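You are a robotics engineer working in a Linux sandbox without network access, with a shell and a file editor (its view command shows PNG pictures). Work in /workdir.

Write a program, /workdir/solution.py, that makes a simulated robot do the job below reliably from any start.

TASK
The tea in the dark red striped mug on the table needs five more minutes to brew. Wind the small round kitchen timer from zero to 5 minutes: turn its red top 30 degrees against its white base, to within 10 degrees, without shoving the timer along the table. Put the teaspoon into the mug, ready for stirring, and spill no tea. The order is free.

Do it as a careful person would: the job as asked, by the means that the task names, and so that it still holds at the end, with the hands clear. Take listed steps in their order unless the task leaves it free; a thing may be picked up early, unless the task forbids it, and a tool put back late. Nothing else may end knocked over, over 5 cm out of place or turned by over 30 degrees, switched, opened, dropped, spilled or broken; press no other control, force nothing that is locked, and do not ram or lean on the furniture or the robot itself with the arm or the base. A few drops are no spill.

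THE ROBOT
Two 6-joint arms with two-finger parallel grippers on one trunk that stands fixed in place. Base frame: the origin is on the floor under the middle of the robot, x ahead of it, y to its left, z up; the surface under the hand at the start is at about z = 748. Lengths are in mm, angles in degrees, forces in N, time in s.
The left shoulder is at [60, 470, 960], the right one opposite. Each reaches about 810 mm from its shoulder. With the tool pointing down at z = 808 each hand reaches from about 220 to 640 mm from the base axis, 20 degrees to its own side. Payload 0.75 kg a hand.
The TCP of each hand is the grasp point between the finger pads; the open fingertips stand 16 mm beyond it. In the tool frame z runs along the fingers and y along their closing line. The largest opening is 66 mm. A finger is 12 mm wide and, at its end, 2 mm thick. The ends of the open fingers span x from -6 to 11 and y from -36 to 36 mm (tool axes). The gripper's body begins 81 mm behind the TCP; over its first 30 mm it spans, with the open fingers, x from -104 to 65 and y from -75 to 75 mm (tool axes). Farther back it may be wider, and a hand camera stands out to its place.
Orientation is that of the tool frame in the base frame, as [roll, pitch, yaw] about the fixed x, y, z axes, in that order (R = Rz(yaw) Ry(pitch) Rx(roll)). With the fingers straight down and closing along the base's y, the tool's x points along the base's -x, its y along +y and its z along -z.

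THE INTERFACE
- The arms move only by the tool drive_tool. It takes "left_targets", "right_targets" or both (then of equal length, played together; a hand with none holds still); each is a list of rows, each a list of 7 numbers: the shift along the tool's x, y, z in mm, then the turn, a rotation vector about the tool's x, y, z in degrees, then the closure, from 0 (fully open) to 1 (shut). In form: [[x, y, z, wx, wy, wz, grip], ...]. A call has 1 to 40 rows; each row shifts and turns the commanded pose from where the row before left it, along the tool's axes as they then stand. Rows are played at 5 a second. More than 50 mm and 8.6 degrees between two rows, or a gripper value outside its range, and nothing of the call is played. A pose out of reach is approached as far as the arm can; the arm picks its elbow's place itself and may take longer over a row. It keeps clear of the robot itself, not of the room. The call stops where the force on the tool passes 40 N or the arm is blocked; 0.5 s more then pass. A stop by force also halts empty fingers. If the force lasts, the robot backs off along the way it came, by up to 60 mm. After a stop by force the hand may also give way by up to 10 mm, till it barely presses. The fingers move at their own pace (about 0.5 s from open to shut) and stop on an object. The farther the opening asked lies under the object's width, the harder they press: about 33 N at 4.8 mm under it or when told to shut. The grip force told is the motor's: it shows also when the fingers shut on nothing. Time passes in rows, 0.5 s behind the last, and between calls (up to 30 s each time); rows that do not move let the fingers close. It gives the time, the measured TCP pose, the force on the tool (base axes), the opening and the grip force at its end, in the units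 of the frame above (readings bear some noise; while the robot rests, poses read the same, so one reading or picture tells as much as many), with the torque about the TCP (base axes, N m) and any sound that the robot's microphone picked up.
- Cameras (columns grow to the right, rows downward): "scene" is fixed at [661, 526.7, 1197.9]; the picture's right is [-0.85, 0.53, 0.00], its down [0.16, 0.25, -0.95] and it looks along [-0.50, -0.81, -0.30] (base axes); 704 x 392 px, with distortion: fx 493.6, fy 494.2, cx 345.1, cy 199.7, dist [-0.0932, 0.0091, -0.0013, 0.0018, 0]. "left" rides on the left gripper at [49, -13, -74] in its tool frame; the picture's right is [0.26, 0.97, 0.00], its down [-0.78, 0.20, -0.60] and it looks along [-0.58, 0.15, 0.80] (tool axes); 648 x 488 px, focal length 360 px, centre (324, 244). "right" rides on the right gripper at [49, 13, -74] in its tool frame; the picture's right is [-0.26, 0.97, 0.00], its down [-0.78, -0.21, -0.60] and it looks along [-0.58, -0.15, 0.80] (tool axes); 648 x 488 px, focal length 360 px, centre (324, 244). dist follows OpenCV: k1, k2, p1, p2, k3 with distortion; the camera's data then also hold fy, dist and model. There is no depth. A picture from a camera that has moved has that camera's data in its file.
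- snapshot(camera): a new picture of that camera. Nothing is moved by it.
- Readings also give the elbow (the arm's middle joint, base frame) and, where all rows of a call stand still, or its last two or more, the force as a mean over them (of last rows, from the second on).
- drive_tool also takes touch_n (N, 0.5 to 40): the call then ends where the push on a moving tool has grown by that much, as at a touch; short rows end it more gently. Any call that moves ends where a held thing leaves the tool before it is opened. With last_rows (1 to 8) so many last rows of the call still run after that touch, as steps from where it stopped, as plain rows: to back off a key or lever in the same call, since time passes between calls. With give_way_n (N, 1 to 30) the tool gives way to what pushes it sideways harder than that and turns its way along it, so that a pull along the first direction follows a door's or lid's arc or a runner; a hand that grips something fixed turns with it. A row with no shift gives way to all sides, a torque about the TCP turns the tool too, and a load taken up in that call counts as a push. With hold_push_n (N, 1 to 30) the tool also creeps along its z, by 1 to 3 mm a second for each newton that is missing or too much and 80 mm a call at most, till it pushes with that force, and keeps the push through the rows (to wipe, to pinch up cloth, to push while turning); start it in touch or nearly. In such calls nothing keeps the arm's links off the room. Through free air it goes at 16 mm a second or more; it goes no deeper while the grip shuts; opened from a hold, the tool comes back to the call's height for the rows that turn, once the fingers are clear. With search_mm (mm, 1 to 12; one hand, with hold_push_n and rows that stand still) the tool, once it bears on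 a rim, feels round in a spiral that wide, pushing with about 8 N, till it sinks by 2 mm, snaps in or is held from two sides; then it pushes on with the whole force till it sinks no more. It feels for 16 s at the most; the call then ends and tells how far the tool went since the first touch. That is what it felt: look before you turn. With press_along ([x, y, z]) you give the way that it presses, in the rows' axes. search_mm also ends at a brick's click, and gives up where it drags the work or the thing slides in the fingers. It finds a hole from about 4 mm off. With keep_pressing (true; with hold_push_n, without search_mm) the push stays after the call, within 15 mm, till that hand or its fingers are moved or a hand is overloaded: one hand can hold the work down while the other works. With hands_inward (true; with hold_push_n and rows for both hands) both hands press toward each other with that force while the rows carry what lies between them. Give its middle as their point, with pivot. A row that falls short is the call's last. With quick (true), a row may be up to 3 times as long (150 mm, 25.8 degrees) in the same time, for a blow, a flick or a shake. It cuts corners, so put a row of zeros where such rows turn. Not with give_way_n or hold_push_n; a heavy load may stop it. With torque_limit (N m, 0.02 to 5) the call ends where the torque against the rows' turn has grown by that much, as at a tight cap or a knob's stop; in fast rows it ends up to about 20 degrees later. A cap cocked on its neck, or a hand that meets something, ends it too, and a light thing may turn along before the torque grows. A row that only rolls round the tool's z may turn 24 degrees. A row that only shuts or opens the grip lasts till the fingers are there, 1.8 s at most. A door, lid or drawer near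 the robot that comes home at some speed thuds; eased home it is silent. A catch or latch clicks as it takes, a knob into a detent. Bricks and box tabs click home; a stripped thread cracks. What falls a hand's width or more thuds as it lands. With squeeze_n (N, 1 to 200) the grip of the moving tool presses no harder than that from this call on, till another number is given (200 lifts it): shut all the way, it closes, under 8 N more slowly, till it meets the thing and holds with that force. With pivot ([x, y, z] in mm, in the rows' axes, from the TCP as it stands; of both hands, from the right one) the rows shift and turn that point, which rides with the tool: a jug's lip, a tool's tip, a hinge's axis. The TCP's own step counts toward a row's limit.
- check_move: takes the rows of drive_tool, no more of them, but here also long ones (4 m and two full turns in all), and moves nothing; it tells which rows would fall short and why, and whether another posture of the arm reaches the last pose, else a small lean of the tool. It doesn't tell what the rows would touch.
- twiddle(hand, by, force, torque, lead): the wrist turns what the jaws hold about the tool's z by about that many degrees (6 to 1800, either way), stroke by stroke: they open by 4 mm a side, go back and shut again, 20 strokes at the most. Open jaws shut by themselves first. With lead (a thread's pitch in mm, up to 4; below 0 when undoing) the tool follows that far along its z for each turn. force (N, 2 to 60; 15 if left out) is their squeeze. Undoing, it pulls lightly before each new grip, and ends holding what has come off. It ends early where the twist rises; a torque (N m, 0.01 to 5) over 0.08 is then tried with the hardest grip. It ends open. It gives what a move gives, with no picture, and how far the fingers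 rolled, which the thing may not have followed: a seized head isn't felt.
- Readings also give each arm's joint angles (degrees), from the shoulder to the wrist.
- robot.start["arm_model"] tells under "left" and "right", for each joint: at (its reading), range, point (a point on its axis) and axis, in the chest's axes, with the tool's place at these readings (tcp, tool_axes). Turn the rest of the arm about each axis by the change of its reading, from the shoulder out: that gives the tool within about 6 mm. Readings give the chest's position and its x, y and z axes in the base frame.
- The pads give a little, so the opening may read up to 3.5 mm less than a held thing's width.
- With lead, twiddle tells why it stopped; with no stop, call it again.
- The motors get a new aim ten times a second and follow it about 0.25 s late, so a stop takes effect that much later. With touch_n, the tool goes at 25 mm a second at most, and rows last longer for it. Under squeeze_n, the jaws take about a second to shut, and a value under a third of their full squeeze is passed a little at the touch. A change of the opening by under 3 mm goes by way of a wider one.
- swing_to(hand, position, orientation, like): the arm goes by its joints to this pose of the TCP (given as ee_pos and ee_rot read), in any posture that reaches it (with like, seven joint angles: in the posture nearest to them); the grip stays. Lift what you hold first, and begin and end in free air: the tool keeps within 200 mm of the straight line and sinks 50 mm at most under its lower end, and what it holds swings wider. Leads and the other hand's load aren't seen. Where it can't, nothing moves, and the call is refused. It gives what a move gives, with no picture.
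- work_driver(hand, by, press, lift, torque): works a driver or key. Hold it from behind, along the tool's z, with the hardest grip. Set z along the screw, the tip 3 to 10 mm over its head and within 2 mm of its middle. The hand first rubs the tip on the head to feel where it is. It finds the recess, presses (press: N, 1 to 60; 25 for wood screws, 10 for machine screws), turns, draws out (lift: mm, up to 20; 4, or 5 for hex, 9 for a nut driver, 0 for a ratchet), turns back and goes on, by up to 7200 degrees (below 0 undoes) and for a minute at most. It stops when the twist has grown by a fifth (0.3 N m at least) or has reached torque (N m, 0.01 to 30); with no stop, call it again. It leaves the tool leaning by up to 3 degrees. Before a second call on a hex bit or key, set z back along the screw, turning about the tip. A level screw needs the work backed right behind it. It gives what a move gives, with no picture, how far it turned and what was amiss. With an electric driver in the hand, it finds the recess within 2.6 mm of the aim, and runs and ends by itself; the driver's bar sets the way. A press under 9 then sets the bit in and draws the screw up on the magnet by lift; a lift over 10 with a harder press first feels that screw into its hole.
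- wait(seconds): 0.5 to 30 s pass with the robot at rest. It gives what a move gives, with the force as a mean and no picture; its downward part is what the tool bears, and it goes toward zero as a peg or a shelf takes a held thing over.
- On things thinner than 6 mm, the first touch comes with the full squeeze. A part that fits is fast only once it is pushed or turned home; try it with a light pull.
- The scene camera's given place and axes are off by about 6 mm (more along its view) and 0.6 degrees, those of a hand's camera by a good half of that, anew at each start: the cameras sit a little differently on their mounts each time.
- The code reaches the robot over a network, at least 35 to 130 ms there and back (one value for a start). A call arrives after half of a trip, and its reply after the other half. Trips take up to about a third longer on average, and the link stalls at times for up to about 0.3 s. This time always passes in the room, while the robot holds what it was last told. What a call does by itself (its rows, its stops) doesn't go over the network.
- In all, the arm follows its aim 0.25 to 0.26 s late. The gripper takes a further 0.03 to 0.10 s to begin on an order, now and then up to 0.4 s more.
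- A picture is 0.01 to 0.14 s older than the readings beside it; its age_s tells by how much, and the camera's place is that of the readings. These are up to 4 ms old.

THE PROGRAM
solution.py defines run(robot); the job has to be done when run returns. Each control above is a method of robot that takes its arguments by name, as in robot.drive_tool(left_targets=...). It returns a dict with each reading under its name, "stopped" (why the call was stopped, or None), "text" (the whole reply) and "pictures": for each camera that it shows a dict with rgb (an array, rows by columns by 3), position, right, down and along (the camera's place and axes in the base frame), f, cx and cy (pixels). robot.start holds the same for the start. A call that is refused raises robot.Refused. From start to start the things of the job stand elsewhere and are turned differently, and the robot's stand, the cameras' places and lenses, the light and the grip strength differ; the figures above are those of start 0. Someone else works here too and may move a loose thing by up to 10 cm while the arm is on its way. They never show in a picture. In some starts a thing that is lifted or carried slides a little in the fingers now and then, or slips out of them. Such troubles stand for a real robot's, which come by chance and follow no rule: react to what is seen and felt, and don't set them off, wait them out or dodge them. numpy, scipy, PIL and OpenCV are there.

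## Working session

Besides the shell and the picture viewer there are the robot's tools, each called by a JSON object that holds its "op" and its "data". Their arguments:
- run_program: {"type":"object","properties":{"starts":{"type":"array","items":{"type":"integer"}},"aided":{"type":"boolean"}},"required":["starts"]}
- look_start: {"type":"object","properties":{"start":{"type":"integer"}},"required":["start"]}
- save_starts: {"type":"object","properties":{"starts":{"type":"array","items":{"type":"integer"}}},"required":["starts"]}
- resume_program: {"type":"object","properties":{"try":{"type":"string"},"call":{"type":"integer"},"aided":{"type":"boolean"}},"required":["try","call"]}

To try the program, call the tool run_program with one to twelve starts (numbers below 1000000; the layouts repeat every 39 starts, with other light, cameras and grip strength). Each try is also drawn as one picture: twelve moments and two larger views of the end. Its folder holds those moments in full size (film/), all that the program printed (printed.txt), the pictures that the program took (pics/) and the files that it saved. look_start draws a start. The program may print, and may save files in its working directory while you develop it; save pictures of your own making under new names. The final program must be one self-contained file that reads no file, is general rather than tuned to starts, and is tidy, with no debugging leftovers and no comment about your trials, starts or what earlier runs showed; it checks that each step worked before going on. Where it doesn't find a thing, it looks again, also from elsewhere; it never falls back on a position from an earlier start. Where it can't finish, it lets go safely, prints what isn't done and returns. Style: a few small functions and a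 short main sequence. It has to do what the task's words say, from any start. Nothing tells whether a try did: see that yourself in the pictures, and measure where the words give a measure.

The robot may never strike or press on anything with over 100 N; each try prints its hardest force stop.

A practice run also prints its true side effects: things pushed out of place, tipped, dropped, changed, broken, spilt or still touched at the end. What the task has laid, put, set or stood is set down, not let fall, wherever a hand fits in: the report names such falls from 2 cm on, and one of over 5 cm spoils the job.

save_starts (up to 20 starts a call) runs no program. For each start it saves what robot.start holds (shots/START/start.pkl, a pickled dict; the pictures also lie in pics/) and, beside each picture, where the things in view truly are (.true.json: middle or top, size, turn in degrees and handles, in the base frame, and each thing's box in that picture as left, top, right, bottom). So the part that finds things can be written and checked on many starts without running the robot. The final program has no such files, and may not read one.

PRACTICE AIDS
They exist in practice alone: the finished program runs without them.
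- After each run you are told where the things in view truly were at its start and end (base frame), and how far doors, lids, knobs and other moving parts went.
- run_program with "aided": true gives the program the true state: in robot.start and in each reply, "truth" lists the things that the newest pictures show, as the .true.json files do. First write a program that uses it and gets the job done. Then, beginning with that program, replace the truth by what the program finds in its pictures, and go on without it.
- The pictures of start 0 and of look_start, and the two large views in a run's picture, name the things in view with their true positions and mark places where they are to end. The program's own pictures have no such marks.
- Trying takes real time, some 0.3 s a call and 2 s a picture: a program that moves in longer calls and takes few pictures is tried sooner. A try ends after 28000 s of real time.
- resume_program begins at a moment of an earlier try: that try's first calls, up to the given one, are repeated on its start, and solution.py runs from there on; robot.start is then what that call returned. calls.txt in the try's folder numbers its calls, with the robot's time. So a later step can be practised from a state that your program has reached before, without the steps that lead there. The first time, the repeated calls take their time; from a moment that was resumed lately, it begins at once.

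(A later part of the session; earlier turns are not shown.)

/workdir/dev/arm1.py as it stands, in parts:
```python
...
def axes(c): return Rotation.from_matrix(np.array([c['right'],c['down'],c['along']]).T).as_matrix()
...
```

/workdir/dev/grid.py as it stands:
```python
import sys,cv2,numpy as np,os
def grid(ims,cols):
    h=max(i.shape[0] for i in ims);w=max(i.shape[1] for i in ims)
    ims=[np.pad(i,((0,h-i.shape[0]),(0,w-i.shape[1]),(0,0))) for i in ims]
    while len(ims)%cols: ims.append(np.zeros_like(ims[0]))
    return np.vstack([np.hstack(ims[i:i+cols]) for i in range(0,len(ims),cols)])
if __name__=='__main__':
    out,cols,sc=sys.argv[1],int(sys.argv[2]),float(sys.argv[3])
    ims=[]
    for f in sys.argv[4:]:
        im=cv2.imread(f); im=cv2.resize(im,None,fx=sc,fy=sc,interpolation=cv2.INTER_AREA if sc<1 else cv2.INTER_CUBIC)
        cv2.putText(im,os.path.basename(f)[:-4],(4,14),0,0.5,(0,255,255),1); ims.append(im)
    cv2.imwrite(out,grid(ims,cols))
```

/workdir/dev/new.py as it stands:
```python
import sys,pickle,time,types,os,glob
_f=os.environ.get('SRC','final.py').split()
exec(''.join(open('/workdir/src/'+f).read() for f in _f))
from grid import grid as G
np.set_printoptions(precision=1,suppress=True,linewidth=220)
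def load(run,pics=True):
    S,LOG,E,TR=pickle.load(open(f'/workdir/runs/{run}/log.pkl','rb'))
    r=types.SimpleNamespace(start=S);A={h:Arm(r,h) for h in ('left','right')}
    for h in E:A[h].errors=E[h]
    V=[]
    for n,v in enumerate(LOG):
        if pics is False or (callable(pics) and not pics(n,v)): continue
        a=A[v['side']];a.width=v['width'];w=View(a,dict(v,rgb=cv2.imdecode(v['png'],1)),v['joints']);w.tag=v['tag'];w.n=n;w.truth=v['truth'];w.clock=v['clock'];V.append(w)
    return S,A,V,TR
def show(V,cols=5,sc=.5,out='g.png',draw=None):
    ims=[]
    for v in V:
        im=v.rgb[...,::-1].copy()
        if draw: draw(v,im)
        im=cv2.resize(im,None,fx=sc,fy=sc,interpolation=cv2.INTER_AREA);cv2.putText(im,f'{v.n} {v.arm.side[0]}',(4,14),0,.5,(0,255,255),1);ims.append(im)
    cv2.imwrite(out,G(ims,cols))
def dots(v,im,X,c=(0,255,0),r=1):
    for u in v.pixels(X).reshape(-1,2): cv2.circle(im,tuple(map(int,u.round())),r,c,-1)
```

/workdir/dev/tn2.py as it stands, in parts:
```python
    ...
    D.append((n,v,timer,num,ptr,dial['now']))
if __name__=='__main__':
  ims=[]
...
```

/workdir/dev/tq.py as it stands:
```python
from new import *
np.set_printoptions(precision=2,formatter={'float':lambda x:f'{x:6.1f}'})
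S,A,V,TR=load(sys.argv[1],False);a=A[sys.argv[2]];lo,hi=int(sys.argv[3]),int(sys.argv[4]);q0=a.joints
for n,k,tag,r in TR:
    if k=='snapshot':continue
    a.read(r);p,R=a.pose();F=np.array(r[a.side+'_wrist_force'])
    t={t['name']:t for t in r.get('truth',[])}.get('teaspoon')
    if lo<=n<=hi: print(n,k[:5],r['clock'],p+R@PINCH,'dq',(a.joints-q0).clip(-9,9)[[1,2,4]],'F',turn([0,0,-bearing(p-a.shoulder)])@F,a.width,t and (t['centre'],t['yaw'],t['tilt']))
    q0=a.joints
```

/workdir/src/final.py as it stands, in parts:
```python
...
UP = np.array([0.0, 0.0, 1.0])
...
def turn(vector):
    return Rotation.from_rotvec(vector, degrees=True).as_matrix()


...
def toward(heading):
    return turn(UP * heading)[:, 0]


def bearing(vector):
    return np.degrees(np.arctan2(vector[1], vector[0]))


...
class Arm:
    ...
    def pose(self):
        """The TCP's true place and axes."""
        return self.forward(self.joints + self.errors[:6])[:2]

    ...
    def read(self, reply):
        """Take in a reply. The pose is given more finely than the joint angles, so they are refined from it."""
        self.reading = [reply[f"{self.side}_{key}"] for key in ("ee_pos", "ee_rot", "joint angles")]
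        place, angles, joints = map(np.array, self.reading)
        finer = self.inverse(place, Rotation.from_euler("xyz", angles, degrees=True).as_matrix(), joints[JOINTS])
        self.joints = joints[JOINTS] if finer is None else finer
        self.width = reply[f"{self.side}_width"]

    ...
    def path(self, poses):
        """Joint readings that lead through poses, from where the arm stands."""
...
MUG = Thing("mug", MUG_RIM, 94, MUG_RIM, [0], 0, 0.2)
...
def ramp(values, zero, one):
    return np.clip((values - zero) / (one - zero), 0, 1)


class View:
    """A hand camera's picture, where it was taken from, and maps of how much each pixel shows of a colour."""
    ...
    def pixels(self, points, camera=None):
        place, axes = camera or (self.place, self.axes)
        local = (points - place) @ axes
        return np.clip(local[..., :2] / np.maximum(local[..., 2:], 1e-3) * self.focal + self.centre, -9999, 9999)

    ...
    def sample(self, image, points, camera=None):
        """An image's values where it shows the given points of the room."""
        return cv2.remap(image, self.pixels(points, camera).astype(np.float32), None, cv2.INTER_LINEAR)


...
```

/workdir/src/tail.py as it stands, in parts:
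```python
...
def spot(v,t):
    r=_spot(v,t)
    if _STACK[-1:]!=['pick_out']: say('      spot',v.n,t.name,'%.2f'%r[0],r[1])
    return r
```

{"op": "run_program", "data": {"starts": [47,42,59,60,61,62,63,64,65,66,67,68], "aided": true}}

```text
start 47: the program ran to its end; ended at 289 s after 159 calls; force stops 0; side effects: none; picture: runs/029_start47/film.png
truly, at the start (base frame, mm): dial middle [513.0, -20.0, 796.0], turned to 0.0 degrees (shut 0.0, open 355.0); teaspoon middle [327.0, -288.0, 752.0], turned -142.0 degrees; red mug middle [499.0, -327.0, 796.0], turned -54.0 degrees; lid middle [300.0, 194.0, 941.0], turned -90.0 degrees; orange juice bottle middle [300.0, 194.0, 847.0], turned -90.0 degrees; kitchen timer middle [513.0, -20.0, 765.0], turned -15.0 degrees; bread bin lid middle [634.0, 200.0, 864.0], turned to -0.0 degrees (shut 0.0, open 78.0)
truly, at the end (base frame, mm): dial middle [513.0, -20.0, 796.0], turned to 30.4 degrees (shut 0.0, open 355.0); teaspoon middle [495.0, -301.0, 812.0], turned -121.0 degrees; red mug middle [499.0, -327.0, 796.0], turned -54.0 degrees; lid middle [300.0, 194.0, 941.0], turned -90.0 degrees; orange juice bottle middle [300.0, 194.0, 847.0], turned -90.0 degrees
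truly, parts that move: dial turns from 0 (shut) to 355 (open) degrees: 0 at the start, 0 to 32.3 on the way, 30.4 at the end; bread bin lid turns from 0 (shut) to 78 (open) degrees: -0 at the start, -0 to -0 on the way, -0 at the end; kitchen scale tare button slides from 0 (shut) to 2 (open) mm: -0 at the start, -0 to -0 on the way, -0 at the end
put_spoon_in_mug: the teaspoon is no longer under the hand

start 42: the program ran to its end; ended at 764 s after 388 calls; force stops 0; side effects: none; picture: runs/029_start42/film.png
truly, at the start (base frame, mm): dial middle [556.0, 70.0, 796.0], turned to 0.0 degrees (shut 0.0, open 355.0); teaspoon middle [329.0, -145.0, 752.0], turned -8.0 degrees; red mug middle [534.0, -261.0, 796.0], turned 77.0 degrees; lid middle [350.0, 303.0, 941.0], turned -90.0 degrees; orange juice bottle middle [350.0, 303.0, 847.0], turned -90.0 degrees; kitchen timer middle [556.0, 70.0, 765.0], turned -103.0 degrees
truly, at the end (base frame, mm): dial middle [556.0, 70.0, 796.0], turned to 29.7 degrees (shut 0.0, open 355.0); teaspoon middle [564.0, -207.0, 800.0], turned 66.0 degrees; red mug middle [534.0, -261.0, 796.0], turned 77.0 degrees; lid middle [350.0, 303.0, 941.0], turned -90.0 degrees; orange juice bottle middle [350.0, 303.0, 847.0], turned -90.0 degrees
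truly, parts that move: dial turns from 0 (shut) to 355 (open) degrees: 0 at the start, 0 to 31.8 on the way, 29.7 at the end; bread bin lid turns from 0 (shut) to 78 (open) degrees: -0 at the start, -0 to -0 on the way, -0 at the end; kitchen scale tare button slides from 0 (shut) to 2 (open) mm: -0 at the start, -0 to -0 on the way, -0 at the end
put_spoon_in_mug: the teaspoon is not seen in the mug
put_spoon_in_mug: the teaspoon was not found
put_spoon_in_mug: the teaspoon was not found
put_spoon_in_mug: the teaspoon was not found
put_spoon_in_mug: the teaspoon was not found
put_spoon_in_mug: the teaspoon was not found
Not done: the teaspoon is not in the mug.

start 59: the program ran to its end; ended at 249 s after 132 calls; force stops 0; side effects: none; picture: runs/029_start59/film.png
truly, at the start (base frame, mm): dial middle [501.0, 173.0, 796.0], turned to 0.0 degrees (shut 0.0, open 355.0); teaspoon middle [512.0, -65.0, 752.0], turned 107.0 degrees; red mug middle [648.0, -210.0, 796.0], turned -82.0 degrees; lid middle [415.0, 430.0, 941.0], turned -90.0 degrees; kitchen timer middle [501.0, 173.0, 765.0], turned 136.0 degrees; orange juice bottle middle [415.0, 430.0, 847.0], turned -90.0 degrees
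truly, at the end (base frame, mm): dial middle [501.0, 173.0, 796.0], turned to 29.7 degrees (shut 0.0, open 355.0); teaspoon middle [660.0, -198.0, 812.0], turned 171.0 degrees; red mug middle [648.0, -210.0, 796.0], turned -82.0 degrees; lid middle [415.0, 430.0, 941.0], turned -90.0 degrees; orange juice bottle middle [415.0, 430.0, 847.0], turned -90.0 degrees
truly, parts that move: dial turns from 0 (shut) to 355 (open) degrees: 0 at the start, 0 to 31.7 on the way, 29.7 at the end; bread bin lid turns from 0 (shut) to 78 (open) degrees: -0 at the start, -0 to -0 on the way, -0 at the end; kitchen scale tare button slides from 0 (shut) to 2 (open) mm: -0 at the start, -0 to -0 on the way, -0 at the end

start 60: the program ran to its end; ended at 253 s after 133 calls; force stops 0; side effects: none; picture: runs/029_start60/film.png
truly, at the start (base frame, mm): dial middle [336.0, 127.0, 796.0], turned to 0.0 degrees (shut 0.0, open 355.0); teaspoon middle [452.0, -9.0, 752.0], turned 50.0 degrees; red mug middle [537.0, -159.0, 796.0], turned 89.0 degrees; kitchen timer middle [336.0, 127.0, 765.0], turned 50.0 degrees; lid middle [347.0, 430.0, 941.0], turned -90.0 degrees; bread bin lid middle [635.0, 250.0, 864.0], turned to -0.0 degrees (shut 0.0, open 78.0); orange juice bottle middle [347.0, 430.0, 847.0], turned -90.0 degrees
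truly, at the end (base frame, mm): dial middle [336.0, 128.0, 796.0], turned to 28.9 degrees (shut 0.0, open 355.0); teaspoon middle [550.0, -182.0, 812.0], turned 151.0 degrees; red mug middle [537.0, -159.0, 796.0], turned 89.0 degrees; lid middle [347.0, 430.0, 941.0], turned -90.0 degrees; orange juice bottle middle [347.0, 430.0, 847.0], turned -90.0 degrees
truly, parts that move: dial turns from 0 (shut) to 355 (open) degrees: 0 at the start, 0 to 30.8 on the way, 28.9 at the end; bread bin lid turns from 0 (shut) to 78 (open) degrees: -0 at the start, -0 to -0 on the way, -0 at the end; kitchen scale tare button slides from 0 (shut) to 2 (open) mm: -0 at the start, -0 to -0 on the way, -0 at the end

start 61: the program ran to its end; ended at 310 s after 172 calls; force stops 0; side effects: none; picture: runs/029_start61/film.png
truly, at the start (base frame, mm): dial middle [514.0, 161.0, 796.0], turned to 0.0 degrees (shut 0.0, open 355.0); teaspoon middle [331.0, 10.0, 752.0], turned 160.0 degrees; red mug middle [559.0, -106.0, 796.0], turned 44.0 degrees; lid middle [326.0, 480.0, 941.0], turned -90.0 degrees; kitchen timer middle [514.0, 161.0, 765.0], turned 87.0 degrees; orange juice bottle middle [326.0, 480.0, 847.0], turned -90.0 degrees
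truly, at the end (base frame, mm): dial middle [513.0, 162.0, 796.0], turned to 30.1 degrees (shut 0.0, open 355.0); teaspoon middle [550.0, -104.0, 811.0], turned -98.0 degrees; red mug middle [559.0, -106.0, 796.0], turned 44.0 degrees; lid middle [326.0, 480.0, 941.0], turned -90.0 degrees; orange juice bottle middle [326.0, 480.0, 847.0], turned -90.0 degrees
truly, parts that move: dial turns from 0 (shut) to 355 (open) degrees: 0 at the start, 0 to 32.1 on the way, 30.1 at the end; bread bin lid turns from 0 (shut) to 78 (open) degrees: -0 at the start, -0 to -0 on the way, -0 at the end; kitchen scale tare button slides from 0 (shut) to 2 (open) mm: -0 at the start, -0 to -0 on the way, -0 at the end
put_spoon_in_mug: the teaspoon is no longer under the hand

start 62: the program ran to its end; ended at 241 s after 133 calls; force stops 0; side effects: none; picture: runs/029_start62/film.png
truly, at the start (base frame, mm): dial middle [434.0, -121.0, 796.0], turned to 0.0 degrees (shut 0.0, open 355.0); teaspoon middle [275.0, -246.0, 752.0], turned -75.0 degrees; red mug middle [392.0, -339.0, 796.0], turned -22.0 degrees; lid middle [300.0, 307.0, 941.0], turned -90.0 degrees; orange juice bottle middle [300.0, 307.0, 847.0], turned -90.0 degrees; bread bin lid middle [635.0, 200.0, 864.0], turned to -0.0 degrees (shut 0.0, open 78.0); satsuma middle [672.0, -340.0, 783.0], turned -8.0 degrees
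truly, at the end (base frame, mm): dial middle [434.0, -121.0, 796.0], turned to 29.4 degrees (shut 0.0, open 355.0); teaspoon middle [386.0, -318.0, 813.0], turned -121.0 degrees; red mug middle [392.0, -339.0, 796.0], turned -22.0 degrees; lid middle [300.0, 307.0, 941.0], turned -90.0 degrees; orange juice bottle middle [300.0, 307.0, 847.0], turned -90.0 degrees
truly, parts that move: dial turns from 0 (shut) to 355 (open) degrees: 0 at the start, 0 to 31.4 on the way, 29.4 at the end; bread bin lid turns from 0 (shut) to 78 (open) degrees: -0 at the start, -0 to -0 on the way, -0 at the end; kitchen scale tare button slides from 0 (shut) to 2 (open) mm: -0 at the start, -0 to -0 on the way, -0 at the end

start 63: the program ran to its end; ended at 256 s after 133 calls; force stops 0; side effects: none; picture: runs/029_start63/film.png
truly, at the start (base frame, mm): dial middle [538.0, 198.0, 796.0], turned to 0.0 degrees (shut 0.0, open 355.0); teaspoon middle [359.0, -19.0, 752.0], turned 97.0 degrees; red mug middle [500.0, -139.0, 796.0], turned -51.0 degrees; kitchen timer middle [538.0, 198.0, 765.0], turned -56.0 degrees; lid middle [330.0, 580.0, 941.0], turned -90.0 degrees
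truly, at the end (base frame, mm): dial middle [538.0, 198.0, 796.0], turned to 30.2 degrees (shut 0.0, open 355.0); teaspoon middle [494.0, -111.0, 812.0], turned -100.0 degrees; red mug middle [500.0, -139.0, 796.0], turned -51.0 degrees; lid middle [330.0, 580.0, 941.0], turned -90.0 degrees; orange juice bottle middle [330.0, 580.0, 847.0], turned -90.0 degrees
truly, parts that move: dial turns from 0 (shut) to 355 (open) degrees: 0 at the start, 0 to 32.1 on the way, 30.2 at the end; kitchen scale tare button slides from 0 (shut) to 2 (open) mm: -0 at the start, -0 to -0 on the way, -0 at the end; bread bin lid turns from 0 (shut) to 78 (open) degrees: -0 at the start, -0 to -0 on the way, -0 at the end

start 64: the program ran to its end; ended at 244 s after 133 calls; force stops 0; side effects: none; picture: runs/029_start64/film.png
truly, at the start (base frame, mm): dial middle [499.0, 256.0, 796.0], turned to 0.0 degrees (shut 0.0, open 355.0); teaspoon middle [356.0, -196.0, 752.0], turned -91.0 degrees; red mug middle [582.0, -5.0, 796.0], turned 80.0 degrees; lid middle [304.0, 480.0, 941.0], turned -90.0 degrees; orange juice bottle middle [304.0, 480.0, 847.0], turned -90.0 degrees
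truly, at the end (base frame, mm): dial middle [499.0, 256.0, 796.0], turned to 29.8 degrees (shut 0.0, open 355.0); teaspoon middle [586.0, -4.0, 814.0], turned -108.0 degrees; red mug middle [582.0, -5.0, 796.0], turned 80.0 degrees; lid middle [304.0, 480.0, 941.0], turned -90.0 degrees; orange juice bottle middle [304.0, 480.0, 847.0], turned -90.0 degrees; kitchen timer middle [499.0, 256.0, 765.0], turned -23.0 degrees
truly, parts that move: dial turns from 0 (shut) to 355 (open) degrees: 0 at the start, 0 to 31.8 on the way, 29.8 at the end; bread bin lid turns from 0 (shut) to 78 (open) degrees: -0 at the start, -0 to -0 on the way, -0 at the end; kitchen scale tare button slides from 0 (shut) to 2 (open) mm: -0 at the start, -0 to -0 on the way, -0 at the end

start 65: the program ran to its end; ended at 388 s after 217 calls; force stops 0; side effects: none; picture: runs/029_start65/film.png
truly, at the start (base frame, mm): dial middle [361.0, 120.0, 796.0], turned to 0.0 degrees (shut 0.0, open 355.0); teaspoon middle [347.0, -56.0, 752.0], turned 108.0 degrees; red mug middle [483.0, -6.0, 796.0], turned 100.0 degrees; kitchen timer middle [361.0, 120.0, 765.0], turned 78.0 degrees; lid middle [318.0, 480.0, 941.0], turned -90.0 degrees; orange juice bottle middle [318.0, 480.0, 847.0], turned -90.0 degrees
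truly, at the end (base frame, mm): dial middle [361.0, 120.0, 796.0], turned to 29.4 degrees (shut 0.0, open 355.0); teaspoon middle [505.0, -22.0, 814.0], turned 179.0 degrees; red mug middle [483.0, -6.0, 796.0], turned 100.0 degrees; lid middle [318.0, 480.0, 941.0], turned -90.0 degrees; orange juice bottle middle [318.0, 480.0, 847.0], turned -90.0 degrees
truly, parts that move: dial turns from 0 (shut) to 355 (open) degrees: 0 at the start, 0 to 31.4 on the way, 29.4 at the end; bread bin lid turns from 0 (shut) to 78 (open) degrees: -0 at the start, -0 to -0 on the way, -0 at the end; kitchen scale tare button slides from 0 (shut) to 2 (open) mm: -0 at the start, -0 to -0 on the way, -0 at the end
put_spoon_in_mug: stopped in row 10 (right hand): the held thing left the tool; the commanded pose is now the measured one
put_spoon_in_mug: stopped in row 10 (right hand): the held thing left the tool; the commanded pose is now the measured one

start 66: the program ran to its end; ended at 242 s after 132 calls; force stops 0; side effects: none; picture: runs/029_start66/film.png
truly, at the start (base frame, mm): dial middle [558.0, 199.0, 796.0], turned to 0.0 degrees (shut 0.0, open 355.0); teaspoon middle [470.0, -176.0, 752.0], turned -103.0 degrees; red mug middle [552.0, -86.0, 796.0], turned -91.0 degrees; lid middle [362.0, 430.0, 941.0], turned -90.0 degrees; orange juice bottle middle [362.0, 430.0, 847.0], turned -90.0 degrees; kitchen timer middle [558.0, 199.0, 765.0], turned -93.0 degrees
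truly, at the end (base frame, mm): dial middle [558.0, 199.0, 796.0], turned to 29.6 degrees (shut 0.0, open 355.0); teaspoon middle [567.0, -66.0, 812.0], turned 178.0 degrees; red mug middle [552.0, -86.0, 796.0], turned -91.0 degrees; lid middle [362.0, 430.0, 941.0], turned -90.0 degrees; orange juice bottle middle [362.0, 430.0, 847.0], turned -90.0 degrees
truly, parts that move: dial turns from 0 (shut) to 355 (open) degrees: 0 at the start, 0 to 31.6 on the way, 29.6 at the end; bread bin lid turns from 0 (shut) to 78 (open) degrees: -0 at the start, -0 to -0 on the way, -0 at the end; kitchen scale tare button slides from 0 (shut) to 2 (open) mm: -0 at the start, -0 to -0 on the way, -0 at the end

start 67: the program ran to its end; ended at 296 s after 161 calls; force stops 0; side effects: none; picture: runs/029_start67/film.png
truly, at the start (base frame, mm): dial middle [338.0, 166.0, 796.0], turned to 0.0 degrees (shut 0.0, open 355.0); teaspoon middle [405.0, -98.0, 752.0], turned -20.0 degrees; red mug middle [556.0, -25.0, 796.0], turned -53.0 degrees; kitchen timer middle [338.0, 166.0, 765.0], turned 120.0 degrees; lid middle [317.0, 480.0, 941.0], turned -90.0 degrees; orange juice bottle middle [317.0, 480.0, 847.0], turned -90.0 degrees
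truly, at the end (base frame, mm): dial middle [338.0, 166.0, 796.0], turned to 29.8 degrees (shut 0.0, open 355.0); teaspoon middle [548.0, 3.0, 812.0], turned -99.0 degrees; red mug middle [556.0, -25.0, 796.0], turned -53.0 degrees; lid middle [317.0, 480.0, 941.0], turned -90.0 degrees; orange juice bottle middle [317.0, 480.0, 847.0], turned -90.0 degrees; kitchen timer middle [338.0, 166.0, 765.0], turned 120.0 degrees
truly, parts that move: dial turns from 0 (shut) to 355 (open) degrees: 0 at the start, 0 to 31.8 on the way, 29.8 at the end; bread bin lid turns from 0 (shut) to 78 (open) degrees: -0 at the start, -0 to -0 on the way, -0 at the end; kitchen scale tare button slides from 0 (shut) to 2 (open) mm: -0 at the start, -0 to -0 on the way, -0 at the end
put_spoon_in_mug: the teaspoon is no longer under the hand

start 68: the program ran to its end; ended at 263 s after 132 calls; force stops 0; side effects: none; picture: runs/029_start68/film.png
truly, at the start (base frame, mm): dial middle [341.0, 174.0, 796.0], turned to 0.0 degrees (shut 0.0, open 355.0); teaspoon middle [354.0, -111.0, 752.0], turned 84.0 degrees; red mug middle [495.0, -343.0, 796.0], turned 105.0 degrees; kitchen timer middle [341.0, 174.0, 765.0], turned 80.0 degrees; lid middle [300.0, 340.0, 941.0], turned -90.0 degrees; orange juice bottle middle [300.0, 340.0, 847.0], turned -90.0 degrees; bread bin lid middle [635.0, 250.0, 864.0], turned to -0.0 degrees (shut 0.0, open 78.0); kitchen scale tare button middle [644.0, -125.0, 767.0], slid to -0.0 (shut 0.0, open 2.0)
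truly, at the end (base frame, mm): dial middle [341.0, 174.0, 796.0], turned to 29.4 degrees (shut 0.0, open 355.0); teaspoon middle [509.0, -344.0, 814.0], turned -120.0 degrees; red mug middle [495.0, -343.0, 796.0], turned 105.0 degrees; lid middle [300.0, 340.0, 941.0], turned -90.0 degrees; orange juice bottle middle [300.0, 340.0, 847.0], turned -90.0 degrees; kitchen timer middle [341.0, 174.0, 765.0], turned 79.0 degrees
truly, parts that move: dial turns from 0 (shut) to 355 (open) degrees: 0 at the start, 0 to 31.5 on the way, 29.4 at the end; bread bin lid turns from 0 (shut) to 78 (open) degrees: -0 at the start, -0 to -0 on the way, -0 at the end; kitchen scale tare button slides from 0 (shut) to 2 (open) mm: -0 at the start, -0 to -0 on the way, -0 at the end
```

```bash
cd /workdir/dev; cp ../src/final.py final_029.py; grep -v pick_out ../runs/029_start42/log.txt | sed -n '8,42p' | cut -c1-150; python3 tq.py 029_start42 right 68 88 | cut -c1-170; python3 - <<'EOF'
import sys;sys.path.insert(0,'.')
from new import *
S,A,V,TR=load('029_start42',lambda n,v:16<=n<=28 and n not in(20,21,22,23))
show(V[:8],4,.6)
EOF
```

```text
      spot 17 mug 0.39 [ 521.3 -286.3  750.     0.3]
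   find r [7] {} -> (v18,[ 523.4 -268.3  750.    -0.8]) #51 v18 t119.6
  sight_mug l r {} -> (v18,<function sight_mug.<locals>.m) #51 v18 t119.6
      spot 18 mug 0.69 [ 523.4 -268.3  750.    -0.8]
  mug_pose v18 -> [ 523.4 -268.3  750.    80. ] #51 v18 t119.6
   find r [7] {} -> (v19,[ 364.7 -144.7  750.   352.9]) #53 v19 t123.7
   plan_pinch r [ 364.7 -144.7  750.   352.9] A -> (-88.00,0,-4,0) #53 v19 t123.7
      score 0.83
    follow_spoon r [ 364.7 -144.7  750.   352.9] -> [ 364.5 -145.8  750.   353.1] #57 v20 t132.9
      score 0.87
    follow_spoon r [ 364.5 -145.8  750.   353.1] -> [ 364.3 -147.1  750.   351.7] #59 v21 t134.8
      score 0.84
    follow_spoon r [ 364.3 -147.1  750.   351.7] -> [ 364.2 -147.8  750.   351.3] #61 v22 t136.5
      score 0.84
    follow_spoon r [ 364.2 -147.8  750.   351.3] -> [ 364.3 -147.6  750.   351.2] #63 v23 t137.9
      score 0.70
    follow_spoon r [ 364.3 -147.6  750.   351.2] -> [ 364.3 -147.1  747.4  351.4] #69 v24 t145.6
   pinch_spoon r [ 364.7 -144.7  750.   352.9] (-88.00,0,-4,0) -> [ 364.3 -147.1  747.4  351.4] #75 v24 t153.3
  pick_up_spoon r {} A -> [116.6  -0.   18.3] #76 v24 t156.0
      spot 18 mug 0.67 [ 524.5 -268.1  747.4   -1.1]
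  mug_pose v18 -> [ 524.5 -268.1  747.4   80. ] #76 v24 t156.0
  plan_lean r [ 524.5 -268.1  747.4   80. ] [116.6  -0.   18.3] A -> (60,27.00) #76 v24 t156.0
  side_view l [ 523.5 -268.   750.     0.1] -> v25 #81 v25 t170.8
      stay 0.38 [ 521.1 -285.6  750.     0.3] d=0.7
  stand_spoon r [ 524.5 -268.1  747.4   80. ] [116.6  -0.   18.3] (60,27.00) -> None #86 v25 t180.3
  withdraw l r -> None #93 v25 t199.0
  find r [7] {} -> (v26,[ 524.5 -268.2  747.4   -8.7]) #96 v26 t204.1
      spot 26 mug 0.64 [ 524.5 -268.2  747.4   -8.7]
  mug_pose v26 -> [ 524.5 -268.2  747.4   80. ] #96 v26 t204.1
  withdraw l r -> None #103 v26 t215.9
  find r [7] {} -> (v27,[ 524.3 -268.3  747.4    4.6]) #106 v27 t221.0
      spot 27 mug 0.65 [ 524.3 -268.3  747.4    4.6]
  mug_pose v27 -> [ 524.3 -268.3  747.4   80. ] #106 v27 t221.0
   side_view l [ 524.3 -268.3  747.4    4.6] -> v28 #109 v28 t228.7
      spot 28 mug 0.39 [ 521.4 -286.7  750.     1.1]
68 drive 145.6 [ 277.0 -134.8  747.8] dq [  -0.0   -0.0    0.1] F [  -3.7    0.4    2.9] 27.8 ([329.0, -145.0, 752.0], -8.0, 0)
70 drive 146.8 [ 276.8 -134.4  747.7] dq [   0.0   -0.0   -0.1] F [  -4.4   -0.4    2.6] 14.7 ([329.0, -145.0, 752.0], -8.0, 0)
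71 drive 148.7 [ 276.9 -133.8  747.7] dq [   0.0   -0.1   -0.1] F [  -6.6    1.1   12.8] 15.8 ([329.0, -145.0, 752.0], -8.0, 0)
72 swing 149.5 [ 276.9 -133.9  747.7] dq [  -0.0    0.0   -0.0] F [  -1.0    0.1   10.1] 15.7 ([329.0, -145.0, 752.0], -8.0, 0)
73 drive 150.6 [ 276.4 -133.7  747.8] dq [   0.0   -0.1    0.2] F [  -0.3   -0.9    2.9] 15.1 ([329.0, -145.0, 752.0], -8.0, 0)
74 drive 151.6 [ 275.6 -133.2  747.9] dq [  -0.0    0.0   -0.1] F [  -4.5   -0.3    2.6] 9.0 ([328.0, -146.0, 753.0], -9.0, 1)
75 drive 153.3 [ 276.8 -133.2  761.4] dq [  -1.8   -0.3    2.2] F [  -2.4   -0.2  -10.8] 9.0 ([329.0, -147.0, 767.0], -9.0, 1)
76 drive 156.0 [ 276.7 -132.4  886.5] dq [  -9.0   -6.2    9.0] F [  -0.9   -0.1  -10.3] 9.0 ([329.0, -146.0, 891.0], -9.0, 1)
77 drive 162.2 [ 554.3 -218.0  995.9] dq [   2.7   -6.0   -9.0] F [ -12.8    3.4    0.9] 9.9 ([582.0, -190.0, 956.0], 60.0, 135)
78 drive 163.7 [ 553.3 -218.1  962.0] dq [   2.7    3.1   -1.8] F [   4.1   -0.5    6.6] 9.9 ([581.0, -190.0, 922.0], 60.0, 136)
79 swing 164.6 [ 553.2 -218.2  961.6] dq [   0.0    0.0    0.0] F [   2.6   -1.0    5.4] 9.9 ([581.0, -190.0, 922.0], 60.0, 135)
80 drive 170.8 [ 552.7 -219.1  959.2] dq [   0.1    0.2    0.0] F [  -0.9    0.5    4.4] 9.9 ([580.0, -191.0, 919.0], 60.0, 135)
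82 drive 172.7 [ 553.8 -218.9  936.5] dq [   2.4    1.5   -0.9] F [   2.4   -1.5    5.2] 9.9 ([581.0, -191.0, 897.0], 60.0, 135)
83 drive 175.4 [ 545.5 -233.9  869.9] dq [   6.3    5.2    0.7] F [   4.4   -0.2    5.1] 9.9 ([572.0, -205.0, 830.0], 60.0, 135)
84 drive 177.0 [ 543.2 -236.6  855.0] dq [   1.7    0.9    0.4] F [   4.2    0.7    5.4] 9.9 ([570.0, -208.0, 815.0], 60.0, 135)
85 drive 178.1 [ 542.8 -236.5  854.8] dq [   0.0    0.0    0.1] F [   2.6    0.6    4.6] 28.1 ([564.0, -207.0, 800.0], 66.0, 52)
86 drive 180.3 [ 529.2 -256.8  883.6] dq [  -6.1    3.6    1.8] F [  15.3   -2.3   -8.8] 28.1 ([564.0, -207.0, 800.0], 66.0, 52)
87 wait 181.5 [ 528.9 -256.9  883.7] dq [  -0.1    0.1   -0.1] F [  15.1   -2.9   -8.4] 28.1 ([564.0, -207.0, 800.0], 66.0, 52)
88 swing 182.3 [ 528.8 -257.0  883.7] dq [  -0.0    0.0    0.0] F [  13.9   -2.9   -7.9] 28.1 ([564.0, -207.0, 800.0], 66.0, 52)
```

View /workdir/dev/g.png

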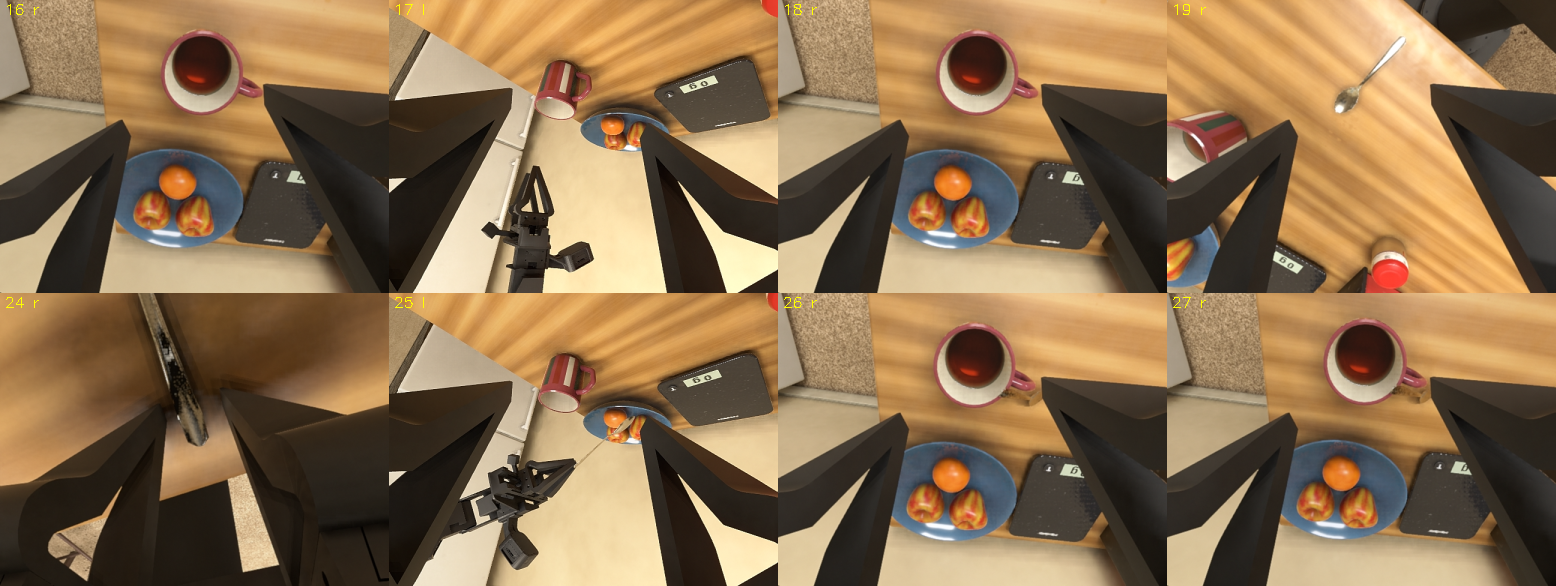

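```bash
cd /workdir/dev; cat > tw0.py <<'EOF'
from new import *
import re
C=[]
for p in sorted(glob.glob('/workdir/runs/0[1-9]*/log.pkl')):
    run=p.split('/')[-2]
    if run[:3]<'016': continue
    S,A,V,TR=load(run,lambda n,v:'side_view' in v['tag'])
    L=open(p[:-3]+'txt').read().split('\n');R={n:r for n,_,_,r in TR}
    LOG=pickle.load(open(p,'rb'))[1]
    for v in V:
        if 'sight_mug' in v.tag: before=v;continue
        call=LOG[v.n]['call'];h=A['right'];h.read(R[call-1]);place,axes=h.pose()
        l=[l for l in L if 'plan_lean' in l and '#' in l and int(l.split('#')[1].split()[0])<call][-1]
        mug,tip=[np.array(x.split(),float) for x in re.findall(r'\[(.*?)\]',l)[:2]]
        t={t['name']:t for t in R[call-1]['truth']}.get('teaspoon')
        th=np.nan
        if t:
            d=toward(t['yaw'])*-np.cos(np.radians(t['tilt']))-UP*np.sin(np.radians(t['tilt']))
            if t['tilt']<90: d[:2]*=-1
            d=d@axes;th=np.degrees(np.arctan2(d[2],d[0]))
        C.append(dict(run=run,pose=(place,axes),mug=mug,tip=tip,true=th,width=h.width,wmug=spot(before,MUG)[1],
            views=[dict(rgb=w.rgb,place=w.place,axes=w.axes,focal=w.focal,centre=w.centre,maps={'seen':w.maps['seen']}) for w in(before,v)]))
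pickle.dump(C,open('tw.pkl','wb'));print(len(C),np.array([c['true'] for c in C]))
EOF
python3 tw0.py; cat > tw.py <<'EOF'
from new import *
C=pickle.load(open('tw.pkl','rb'))
def mk(d):
    v=View.__new__(View);v.__dict__.update(d);return v
def change(before,now):
    old=cv2.warpPerspective(before.rgb,K(now)@now.axes.T@before.axes@np.linalg.inv(K(now)),now.rgb.shape[1::-1])
    old,new=(np.log(cv2.GaussianBlur(im.astype(np.float32),(0,0),.8)+20) for im in(old,now.rgb))
    new-=np.median(new-old,(0,1));k=np.ones((3,3))
    return ramp(np.maximum(new-cv2.dilate(old,k),cv2.erode(old,k)-new).max(2),.04,.12)
def K(v): return np.array([[v.focal,0,v.centre[0]],[0,v.focal,v.centre[1]],[0,0,1]])
if __name__=='__main__':
    ims=[]
    for c in [c for c in C if c['run']=='029_start42']+C[::3][:15]:
        b,n=map(mk,c['views']);ch=change(b,n);place,axes=c['pose'];place=place+(c['wmug']-c['mug'])[:3]
        P=place+axes@[3.5,0,10];u=n.pixels(P).astype(int)
        im=n.rgb[...,::-1].copy();m=np.repeat((ch*255).astype(np.uint8)[...,None],3,2)
        dots(n,m,np.array([P,place+axes@c['tip']]),(0,0,255),2)
        ims+=[np.hstack([cv2.getRectSubPix(x,(180,170),(float(u[0]),float(u[1]-45))) for x in(im,m)])]
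    cv2.imwrite('g.png',G(ims,4))
EOF
python3 tw.py
```

```text
49 [ 3.5  5.3  9.2  3.8  4.1 13.3  7.6  6.2  4.4  6.4  4.5  6.1  5.5  4.3  8.5  9.2  7.9  7.2  6.3  3.5  6.1  2.4  2.1  3.9 -4.2 -7.8  4.9 -8.2 25.1  0.4 15.9  3.8  3.5  3.5  4.2  2.8 -3.2 76.4  4.2  4.4  4.4  3.4  4.2
  3.   7.6  6.2  0.5  3.8  7.3]
```

View /workdir/dev/g.png

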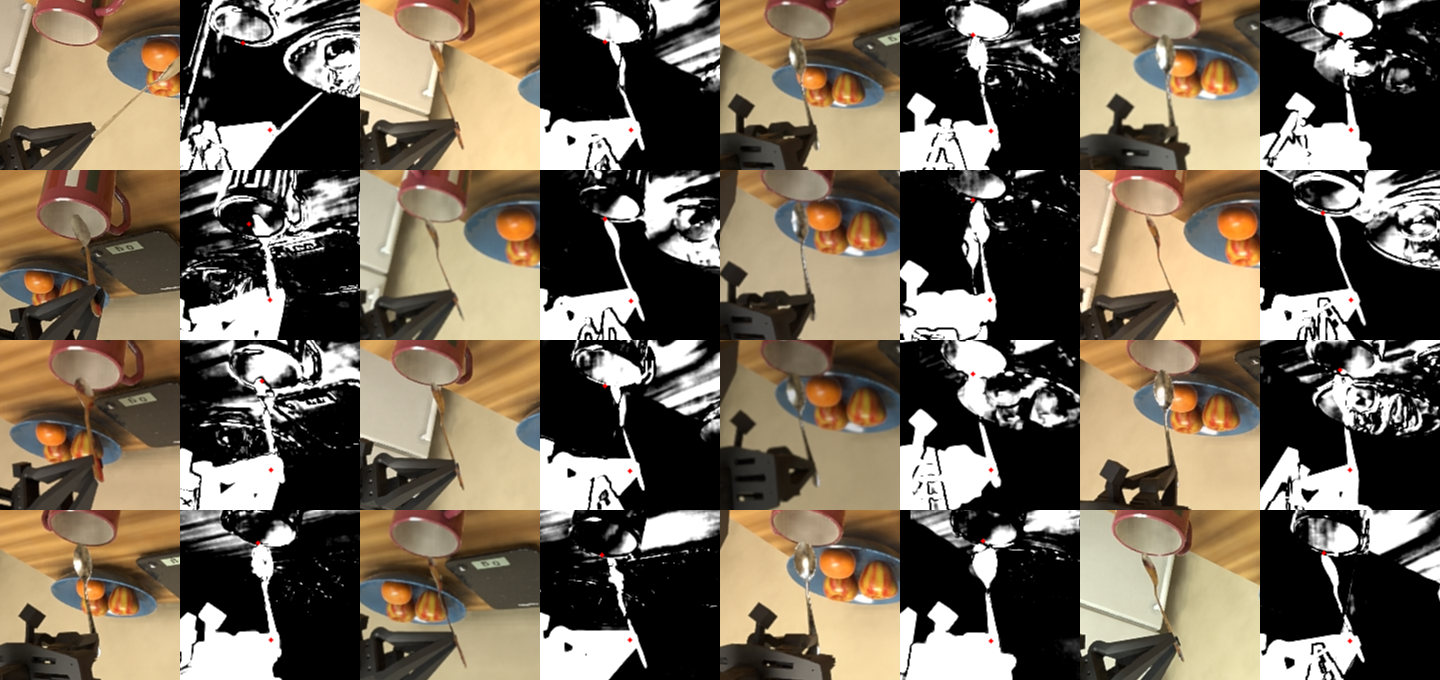

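```bash
cd /workdir/dev; cat > tw2.py <<'EOF'
from tw import *
def swivel(before,now,place,axes):
    angles,steps=np.arange(-20,112,2),np.arange(14,104,3.)
    ways=turn(np.outer(-angles,axes[:,1]))@axes[:,0]
    across=np.cross(ways,place-now.place);across/=np.linalg.norm(across,axis=1,keepdims=True)
    lines=place+axes@[3.5,0,12]+ways[:,None]*steps[:,None]
    half=np.interp(steps,[60,80],[7,15])[:,None]
    sc=[]
    for shift in range(-6,7):
        pts=[lines+(shift+side*half)*across[:,None] for side in(0,-1,1)]
        on,*beside=(np.log((now.sample(now.rgb,p)+20.)/(before.sample(before.rgb,p)+20.)) for p in pts)
        contrast=abs(on-beside).max(3).min(0)-K2*abs(beside[0]-beside[1]).max(2)
        sc.append(ramp(contrast,0.02,.12).mean(1))
    return angles,np.max(sc,0)
for K2 in(0,.3):
  print(K2)
  for c in C:
    b,n=map(mk,c['views']);place,axes=c['pose'];place=place+(c['wmug']-c['mug'])[:3]
    a,s=swivel(b,n,place,axes);ray=(place-n.place)/np.linalg.norm(place-n.place)
    near=abs(a-c['true'])<12
    print(f"{c['run'][1:3]}_{c['run'][9:]} h{bearing(axes[:,2]):.0f} {abs(ray@axes[:,1]):.2f} e{a[s.argmax()]-c['true']:.0f} {s[near].max():.2f}/{s[abs(a-c['true'])>20].max():.2f}",end='; ')
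EOF
python3 tw2.py
```

```text
0
16_39 h60 0.85 e-1 0.96/0.34; 16_41 h-10 0.59 e-1 1.00/0.77; 16_42 h60 0.91 e-1 0.93/0.48; 16_50 h-1 0.73 e-6 1.00/0.55; 16_51 h49 0.95 e-0 0.77/0.16; 16_52 h110 0.15 e-33 1.00/1.00; 16_53 h-10 0.56 e-12 1.00/0.80; 16_54 h-0 0.64 e-10 1.00/0.87; 16_55 h60 0.89 e-2 0.97/0.37; 16_56 h101 0.62 e2 1.00/0.95; 16_58 h70 0.88 e-2 0.98/0.78; 19_78 h90 0.42 e-10 1.00/0.63; 19_79 h60 0.88 e-1 0.94/0.42; 19_82 h50 0.97 e-2 1.00/0.39; 19_83 h0 0.74 e-2 1.00/0.72; 19_83 h0 0.74 e-3 1.00/0.75; 19_85 h110 0.34 e-14 1.00/0.80; 19_85 h110 0.34 e-11 1.00/0.78; 19_86 h60 0.89 e-0 0.94/0.51; 19_87 h40 0.97 e0 0.77/0.24; 19_88 h80 0.86 e-6 1.00/0.41; 19_95 h100 0.60 e10 0.99/0.97; 19_95 h100 0.60 e-16 1.00/0.99; 19_96 h10 0.71 e-14 1.00/0.97; 20_117 h60 0.85 e-2 0.99/0.36; 20_118 h60 0.87 e-0 0.93/0.43; 20_121 h50 0.97 e-1 0.93/0.78; 20_122 h-0 0.74 e-2 1.00/0.62; 20_126 h-30 0.45 e-11 1.00/0.64; 20_135 h80 0.87 e-2 0.99/0.77; 20_92 h-10 0.57 e-8 1.00/0.92; 20_94 h60 0.89 e-2 0.84/0.49; 27_20 h-10 0.54 e-6 1.00/0.73; 27_27 h0 0.66 e-7 1.00/0.72; 27_42 h60 0.91 e2 0.87/0.40; 27_45 h50 0.96 e1 0.74/0.29; 27_57 h80 0.87 e-3 1.00/0.53; 29_42 h60 0.91 e-4 1.00/0.36; 29_47 h60 0.90 e-2 0.90/0.44; 29_59 h-10 0.54 e6 1.00/0.71; 29_60 h-30 0.36 e-14 1.00/0.95; 29_61 h80 0.85 e-1 0.99/0.81; 29_62 h60 0.83 e-2 0.95/0.74; 29_63 h80 0.71 e-3 1.00/0.50; 29_64 h70 0.94 e-2 0.97/0.90; 29_65 h-1 0.66 e-4 1.00/0.82; 29_66 h0 0.65 e-12 1.00/0.77; 29_67 h80 0.86 e-2 0.99/0.63; 29_68 h60 0.87 e-1 1.00/0.31; 0.3
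16_39 h60 0.85 e-3 0.93/0.30; 16_41 h-10 0.59 e-1 0.99/0.45; 16_42 h60 0.91 e-1 0.92/0.42; 16_50 h-1 0.73 e-6 1.00/0.35; 16_51 h49 0.95 e-0 0.76/0.11; 16_52 h110 0.15 e-29 1.00/1.00; 16_53 h-10 0.56 e-10 1.00/0.48; 16_54 h-0 0.64 e-4 1.00/0.60; 16_55 h60 0.89 e-2 0.95/0.24; 16_56 h101 0.62 e2 1.00/0.71; 16_58 h70 0.88 e-2 0.96/0.63; 19_78 h90 0.42 e-10 1.00/0.45; 19_79 h60 0.88 e-1 0.92/0.30; 19_82 h50 0.97 e-2 0.99/0.25; 19_83 h0 0.74 e-2 0.96/0.40; 19_83 h0 0.74 e-1 0.93/0.60; 19_85 h110 0.34 e-8 1.00/0.65; 19_85 h110 0.34 e-1 0.99/0.64; 19_86 h60 0.89 e-0 0.92/0.42; 19_87 h40 0.97 e0 0.73/0.20; 19_88 h80 0.86 e-6 1.00/0.26; 19_95 h100 0.60 e-22 0.84/0.88; 19_95 h100 0.60 e-8 0.93/0.61; 19_96 h10 0.71 e-10 1.00/0.65; 20_117 h60 0.85 e-2 0.93/0.33; 20_118 h60 0.87 e-0 0.92/0.31; 20_121 h50 0.97 e-1 0.91/0.55; 20_122 h-0 0.74 e-2 0.99/0.50; 20_126 h-30 0.45 e-11 1.00/0.46; 20_135 h80 0.87 e-2 0.98/0.51; 20_92 h-10 0.57 e-2 1.00/0.83; 20_94 h60 0.89 e-2 0.83/0.34; 27_20 h-10 0.54 e-6 1.00/0.56; 27_27 h0 0.66 e-7 1.00/0.47; 27_42 h60 0.91 e2 0.86/0.29; 27_45 h50 0.96 e1 0.72/0.25; 27_57 h80 0.87 e-1 0.99/0.31; 29_42 h60 0.91 e-2 0.99/0.30; 29_47 h60 0.90 e-2 0.89/0.35; 29_59 h-10 0.54 e4 0.99/0.54; 29_60 h-30 0.36 e-10 1.00/0.92; 29_61 h80 0.85 e-3 0.94/0.54; 29_62 h60 0.83 e-0 0.88/0.60; 29_63 h80 0.71 e-3 1.00/0.42; 29_64 h70 0.94 e-2 0.91/0.69; 29_65 h-1 0.66 e-6 0.95/0.62; 29_66 h0 0.65 e-10 1.00/0.53; 29_67 h80 0.86 e-2 0.95/0.49; 29_68 h60 0.87 e-1 1.00/0.23; 
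```

```bash
cd /workdir/dev; cat > tw2.py <<'EOF'
from tw import *
np.set_printoptions(precision=2)
def swivel(before,now,place,axes,K2,SH,HI):
    angles,steps=np.arange(-20,112,2),np.arange(14,104,3.)
    ways=turn(np.outer(-angles,axes[:,1]))@axes[:,0]
    across=np.cross(ways,place-now.place);across/=np.linalg.norm(across,axis=1,keepdims=True)
    lines=place+axes@[3.5,0,12]+ways[:,None]*steps[:,None]
    half=np.interp(steps,[60,80],[7,15])[:,None]
    sc=[]
    for shift in range(-SH,SH+1):
        pts=[lines+(shift+side*half)*across[:,None] for side in(0,-1,1)]
        on,*beside=(np.log((now.sample(now.rgb,p)+20.)/(before.sample(before.rgb,p)+20.)) for p in pts)
        contrast=abs(on-beside).max(3).min(0)-K2*abs(beside[0]-beside[1]).max(2)
        sc.append(ramp(contrast,0.02,HI).mean(1))
    return angles,np.max(sc,0)
for par in((.3,6,.12),(.5,6,.12),(.5,4,.12),(.5,4,.2),(.8,4,.15),(.5,2,.15)):
  R=[]
  for c in C:
    b,n=map(mk,c['views']);place,axes=c['pose'];place=place+(c['wmug']-c['mug'])[:3]
    a,s=swivel(b,n,place,axes,*par);ray=(place-n.place)/np.linalg.norm(place-n.place)
    if abs(ray@axes[:,1])<.5: continue
    nom=np.degrees(np.arctan2(c['tip'][2]-12,c['tip'][0]))
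    est=np.median(a[s>.9*s.max()]);f=lambda x:np.interp(x,a,s)/s.max()
    R.append([est-c['true'],s.max(),f(nom),f(c['true']-18),f(c['true']-27),c['true']-nom])
  R=np.array(R);S=np.sort(R,0)
  print(par,'err',S[[0,1,2,len(S)//2,-3,-2,-1],0].round(),'best',S[0,1].round(2),'nom',S[:4,2],'18',S[[len(S)//2,-4,-1],3],'27',S[-2:,4])
print(S[:,5].round())
EOF
python3 tw2.py
```

```text
(0.3, 6, 0.12) err [-13. -10.  -4.  -1.   3.   3.   4.] best 0.72 nom [0.01 0.6  0.77 0.84] 18 [0.32 0.77 0.91] 27 [0.86 1.  ]
(0.5, 6, 0.12) err [-22.  -5.  -4.  -1.   3.   3.   3.] best 0.69 nom [0.   0.6  0.76 0.77] 18 [0.26 0.71 0.78] 27 [0.78 1.  ]
(0.5, 4, 0.12) err [-6. -3. -3. -1.  3.  3.  5.] best 0.69 nom [0.   0.49 0.6  0.71] 18 [0.22 0.65 0.8 ] 27 [0.72 1.  ]
(0.5, 4, 0.2) err [-6. -3. -3. -1.  1.  2.  5.] best 0.61 nom [0.   0.45 0.66 0.66] 18 [0.18 0.61 0.74] 27 [0.71 1.  ]
(0.8, 4, 0.15) err [-5. -3. -3. -1.  1.  3.  6.] best 0.58 nom [0.   0.43 0.63 0.66] 18 [0.18 0.56 0.66] 27 [0.66 0.8 ]
(0.5, 2, 0.15) err [-7. -6. -5. -1.  2.  3.  7.] best 0.62 nom [0.   0.18 0.23 0.54] 18 [0.16 0.5  0.84] 27 [0.51 0.81]
[-2. -1. -1. -1. -1. -0.  0.  0.  0.  0.  0.  0.  1.  1.  1.  1.  1.  1.  1.  1.  1.  1.  1.  2.  2.  2.  2.  2.  2.  3.  3.  3.  3.  4.  4.  4.  5.  5.  5.  5.  6.  6. 73.]
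```

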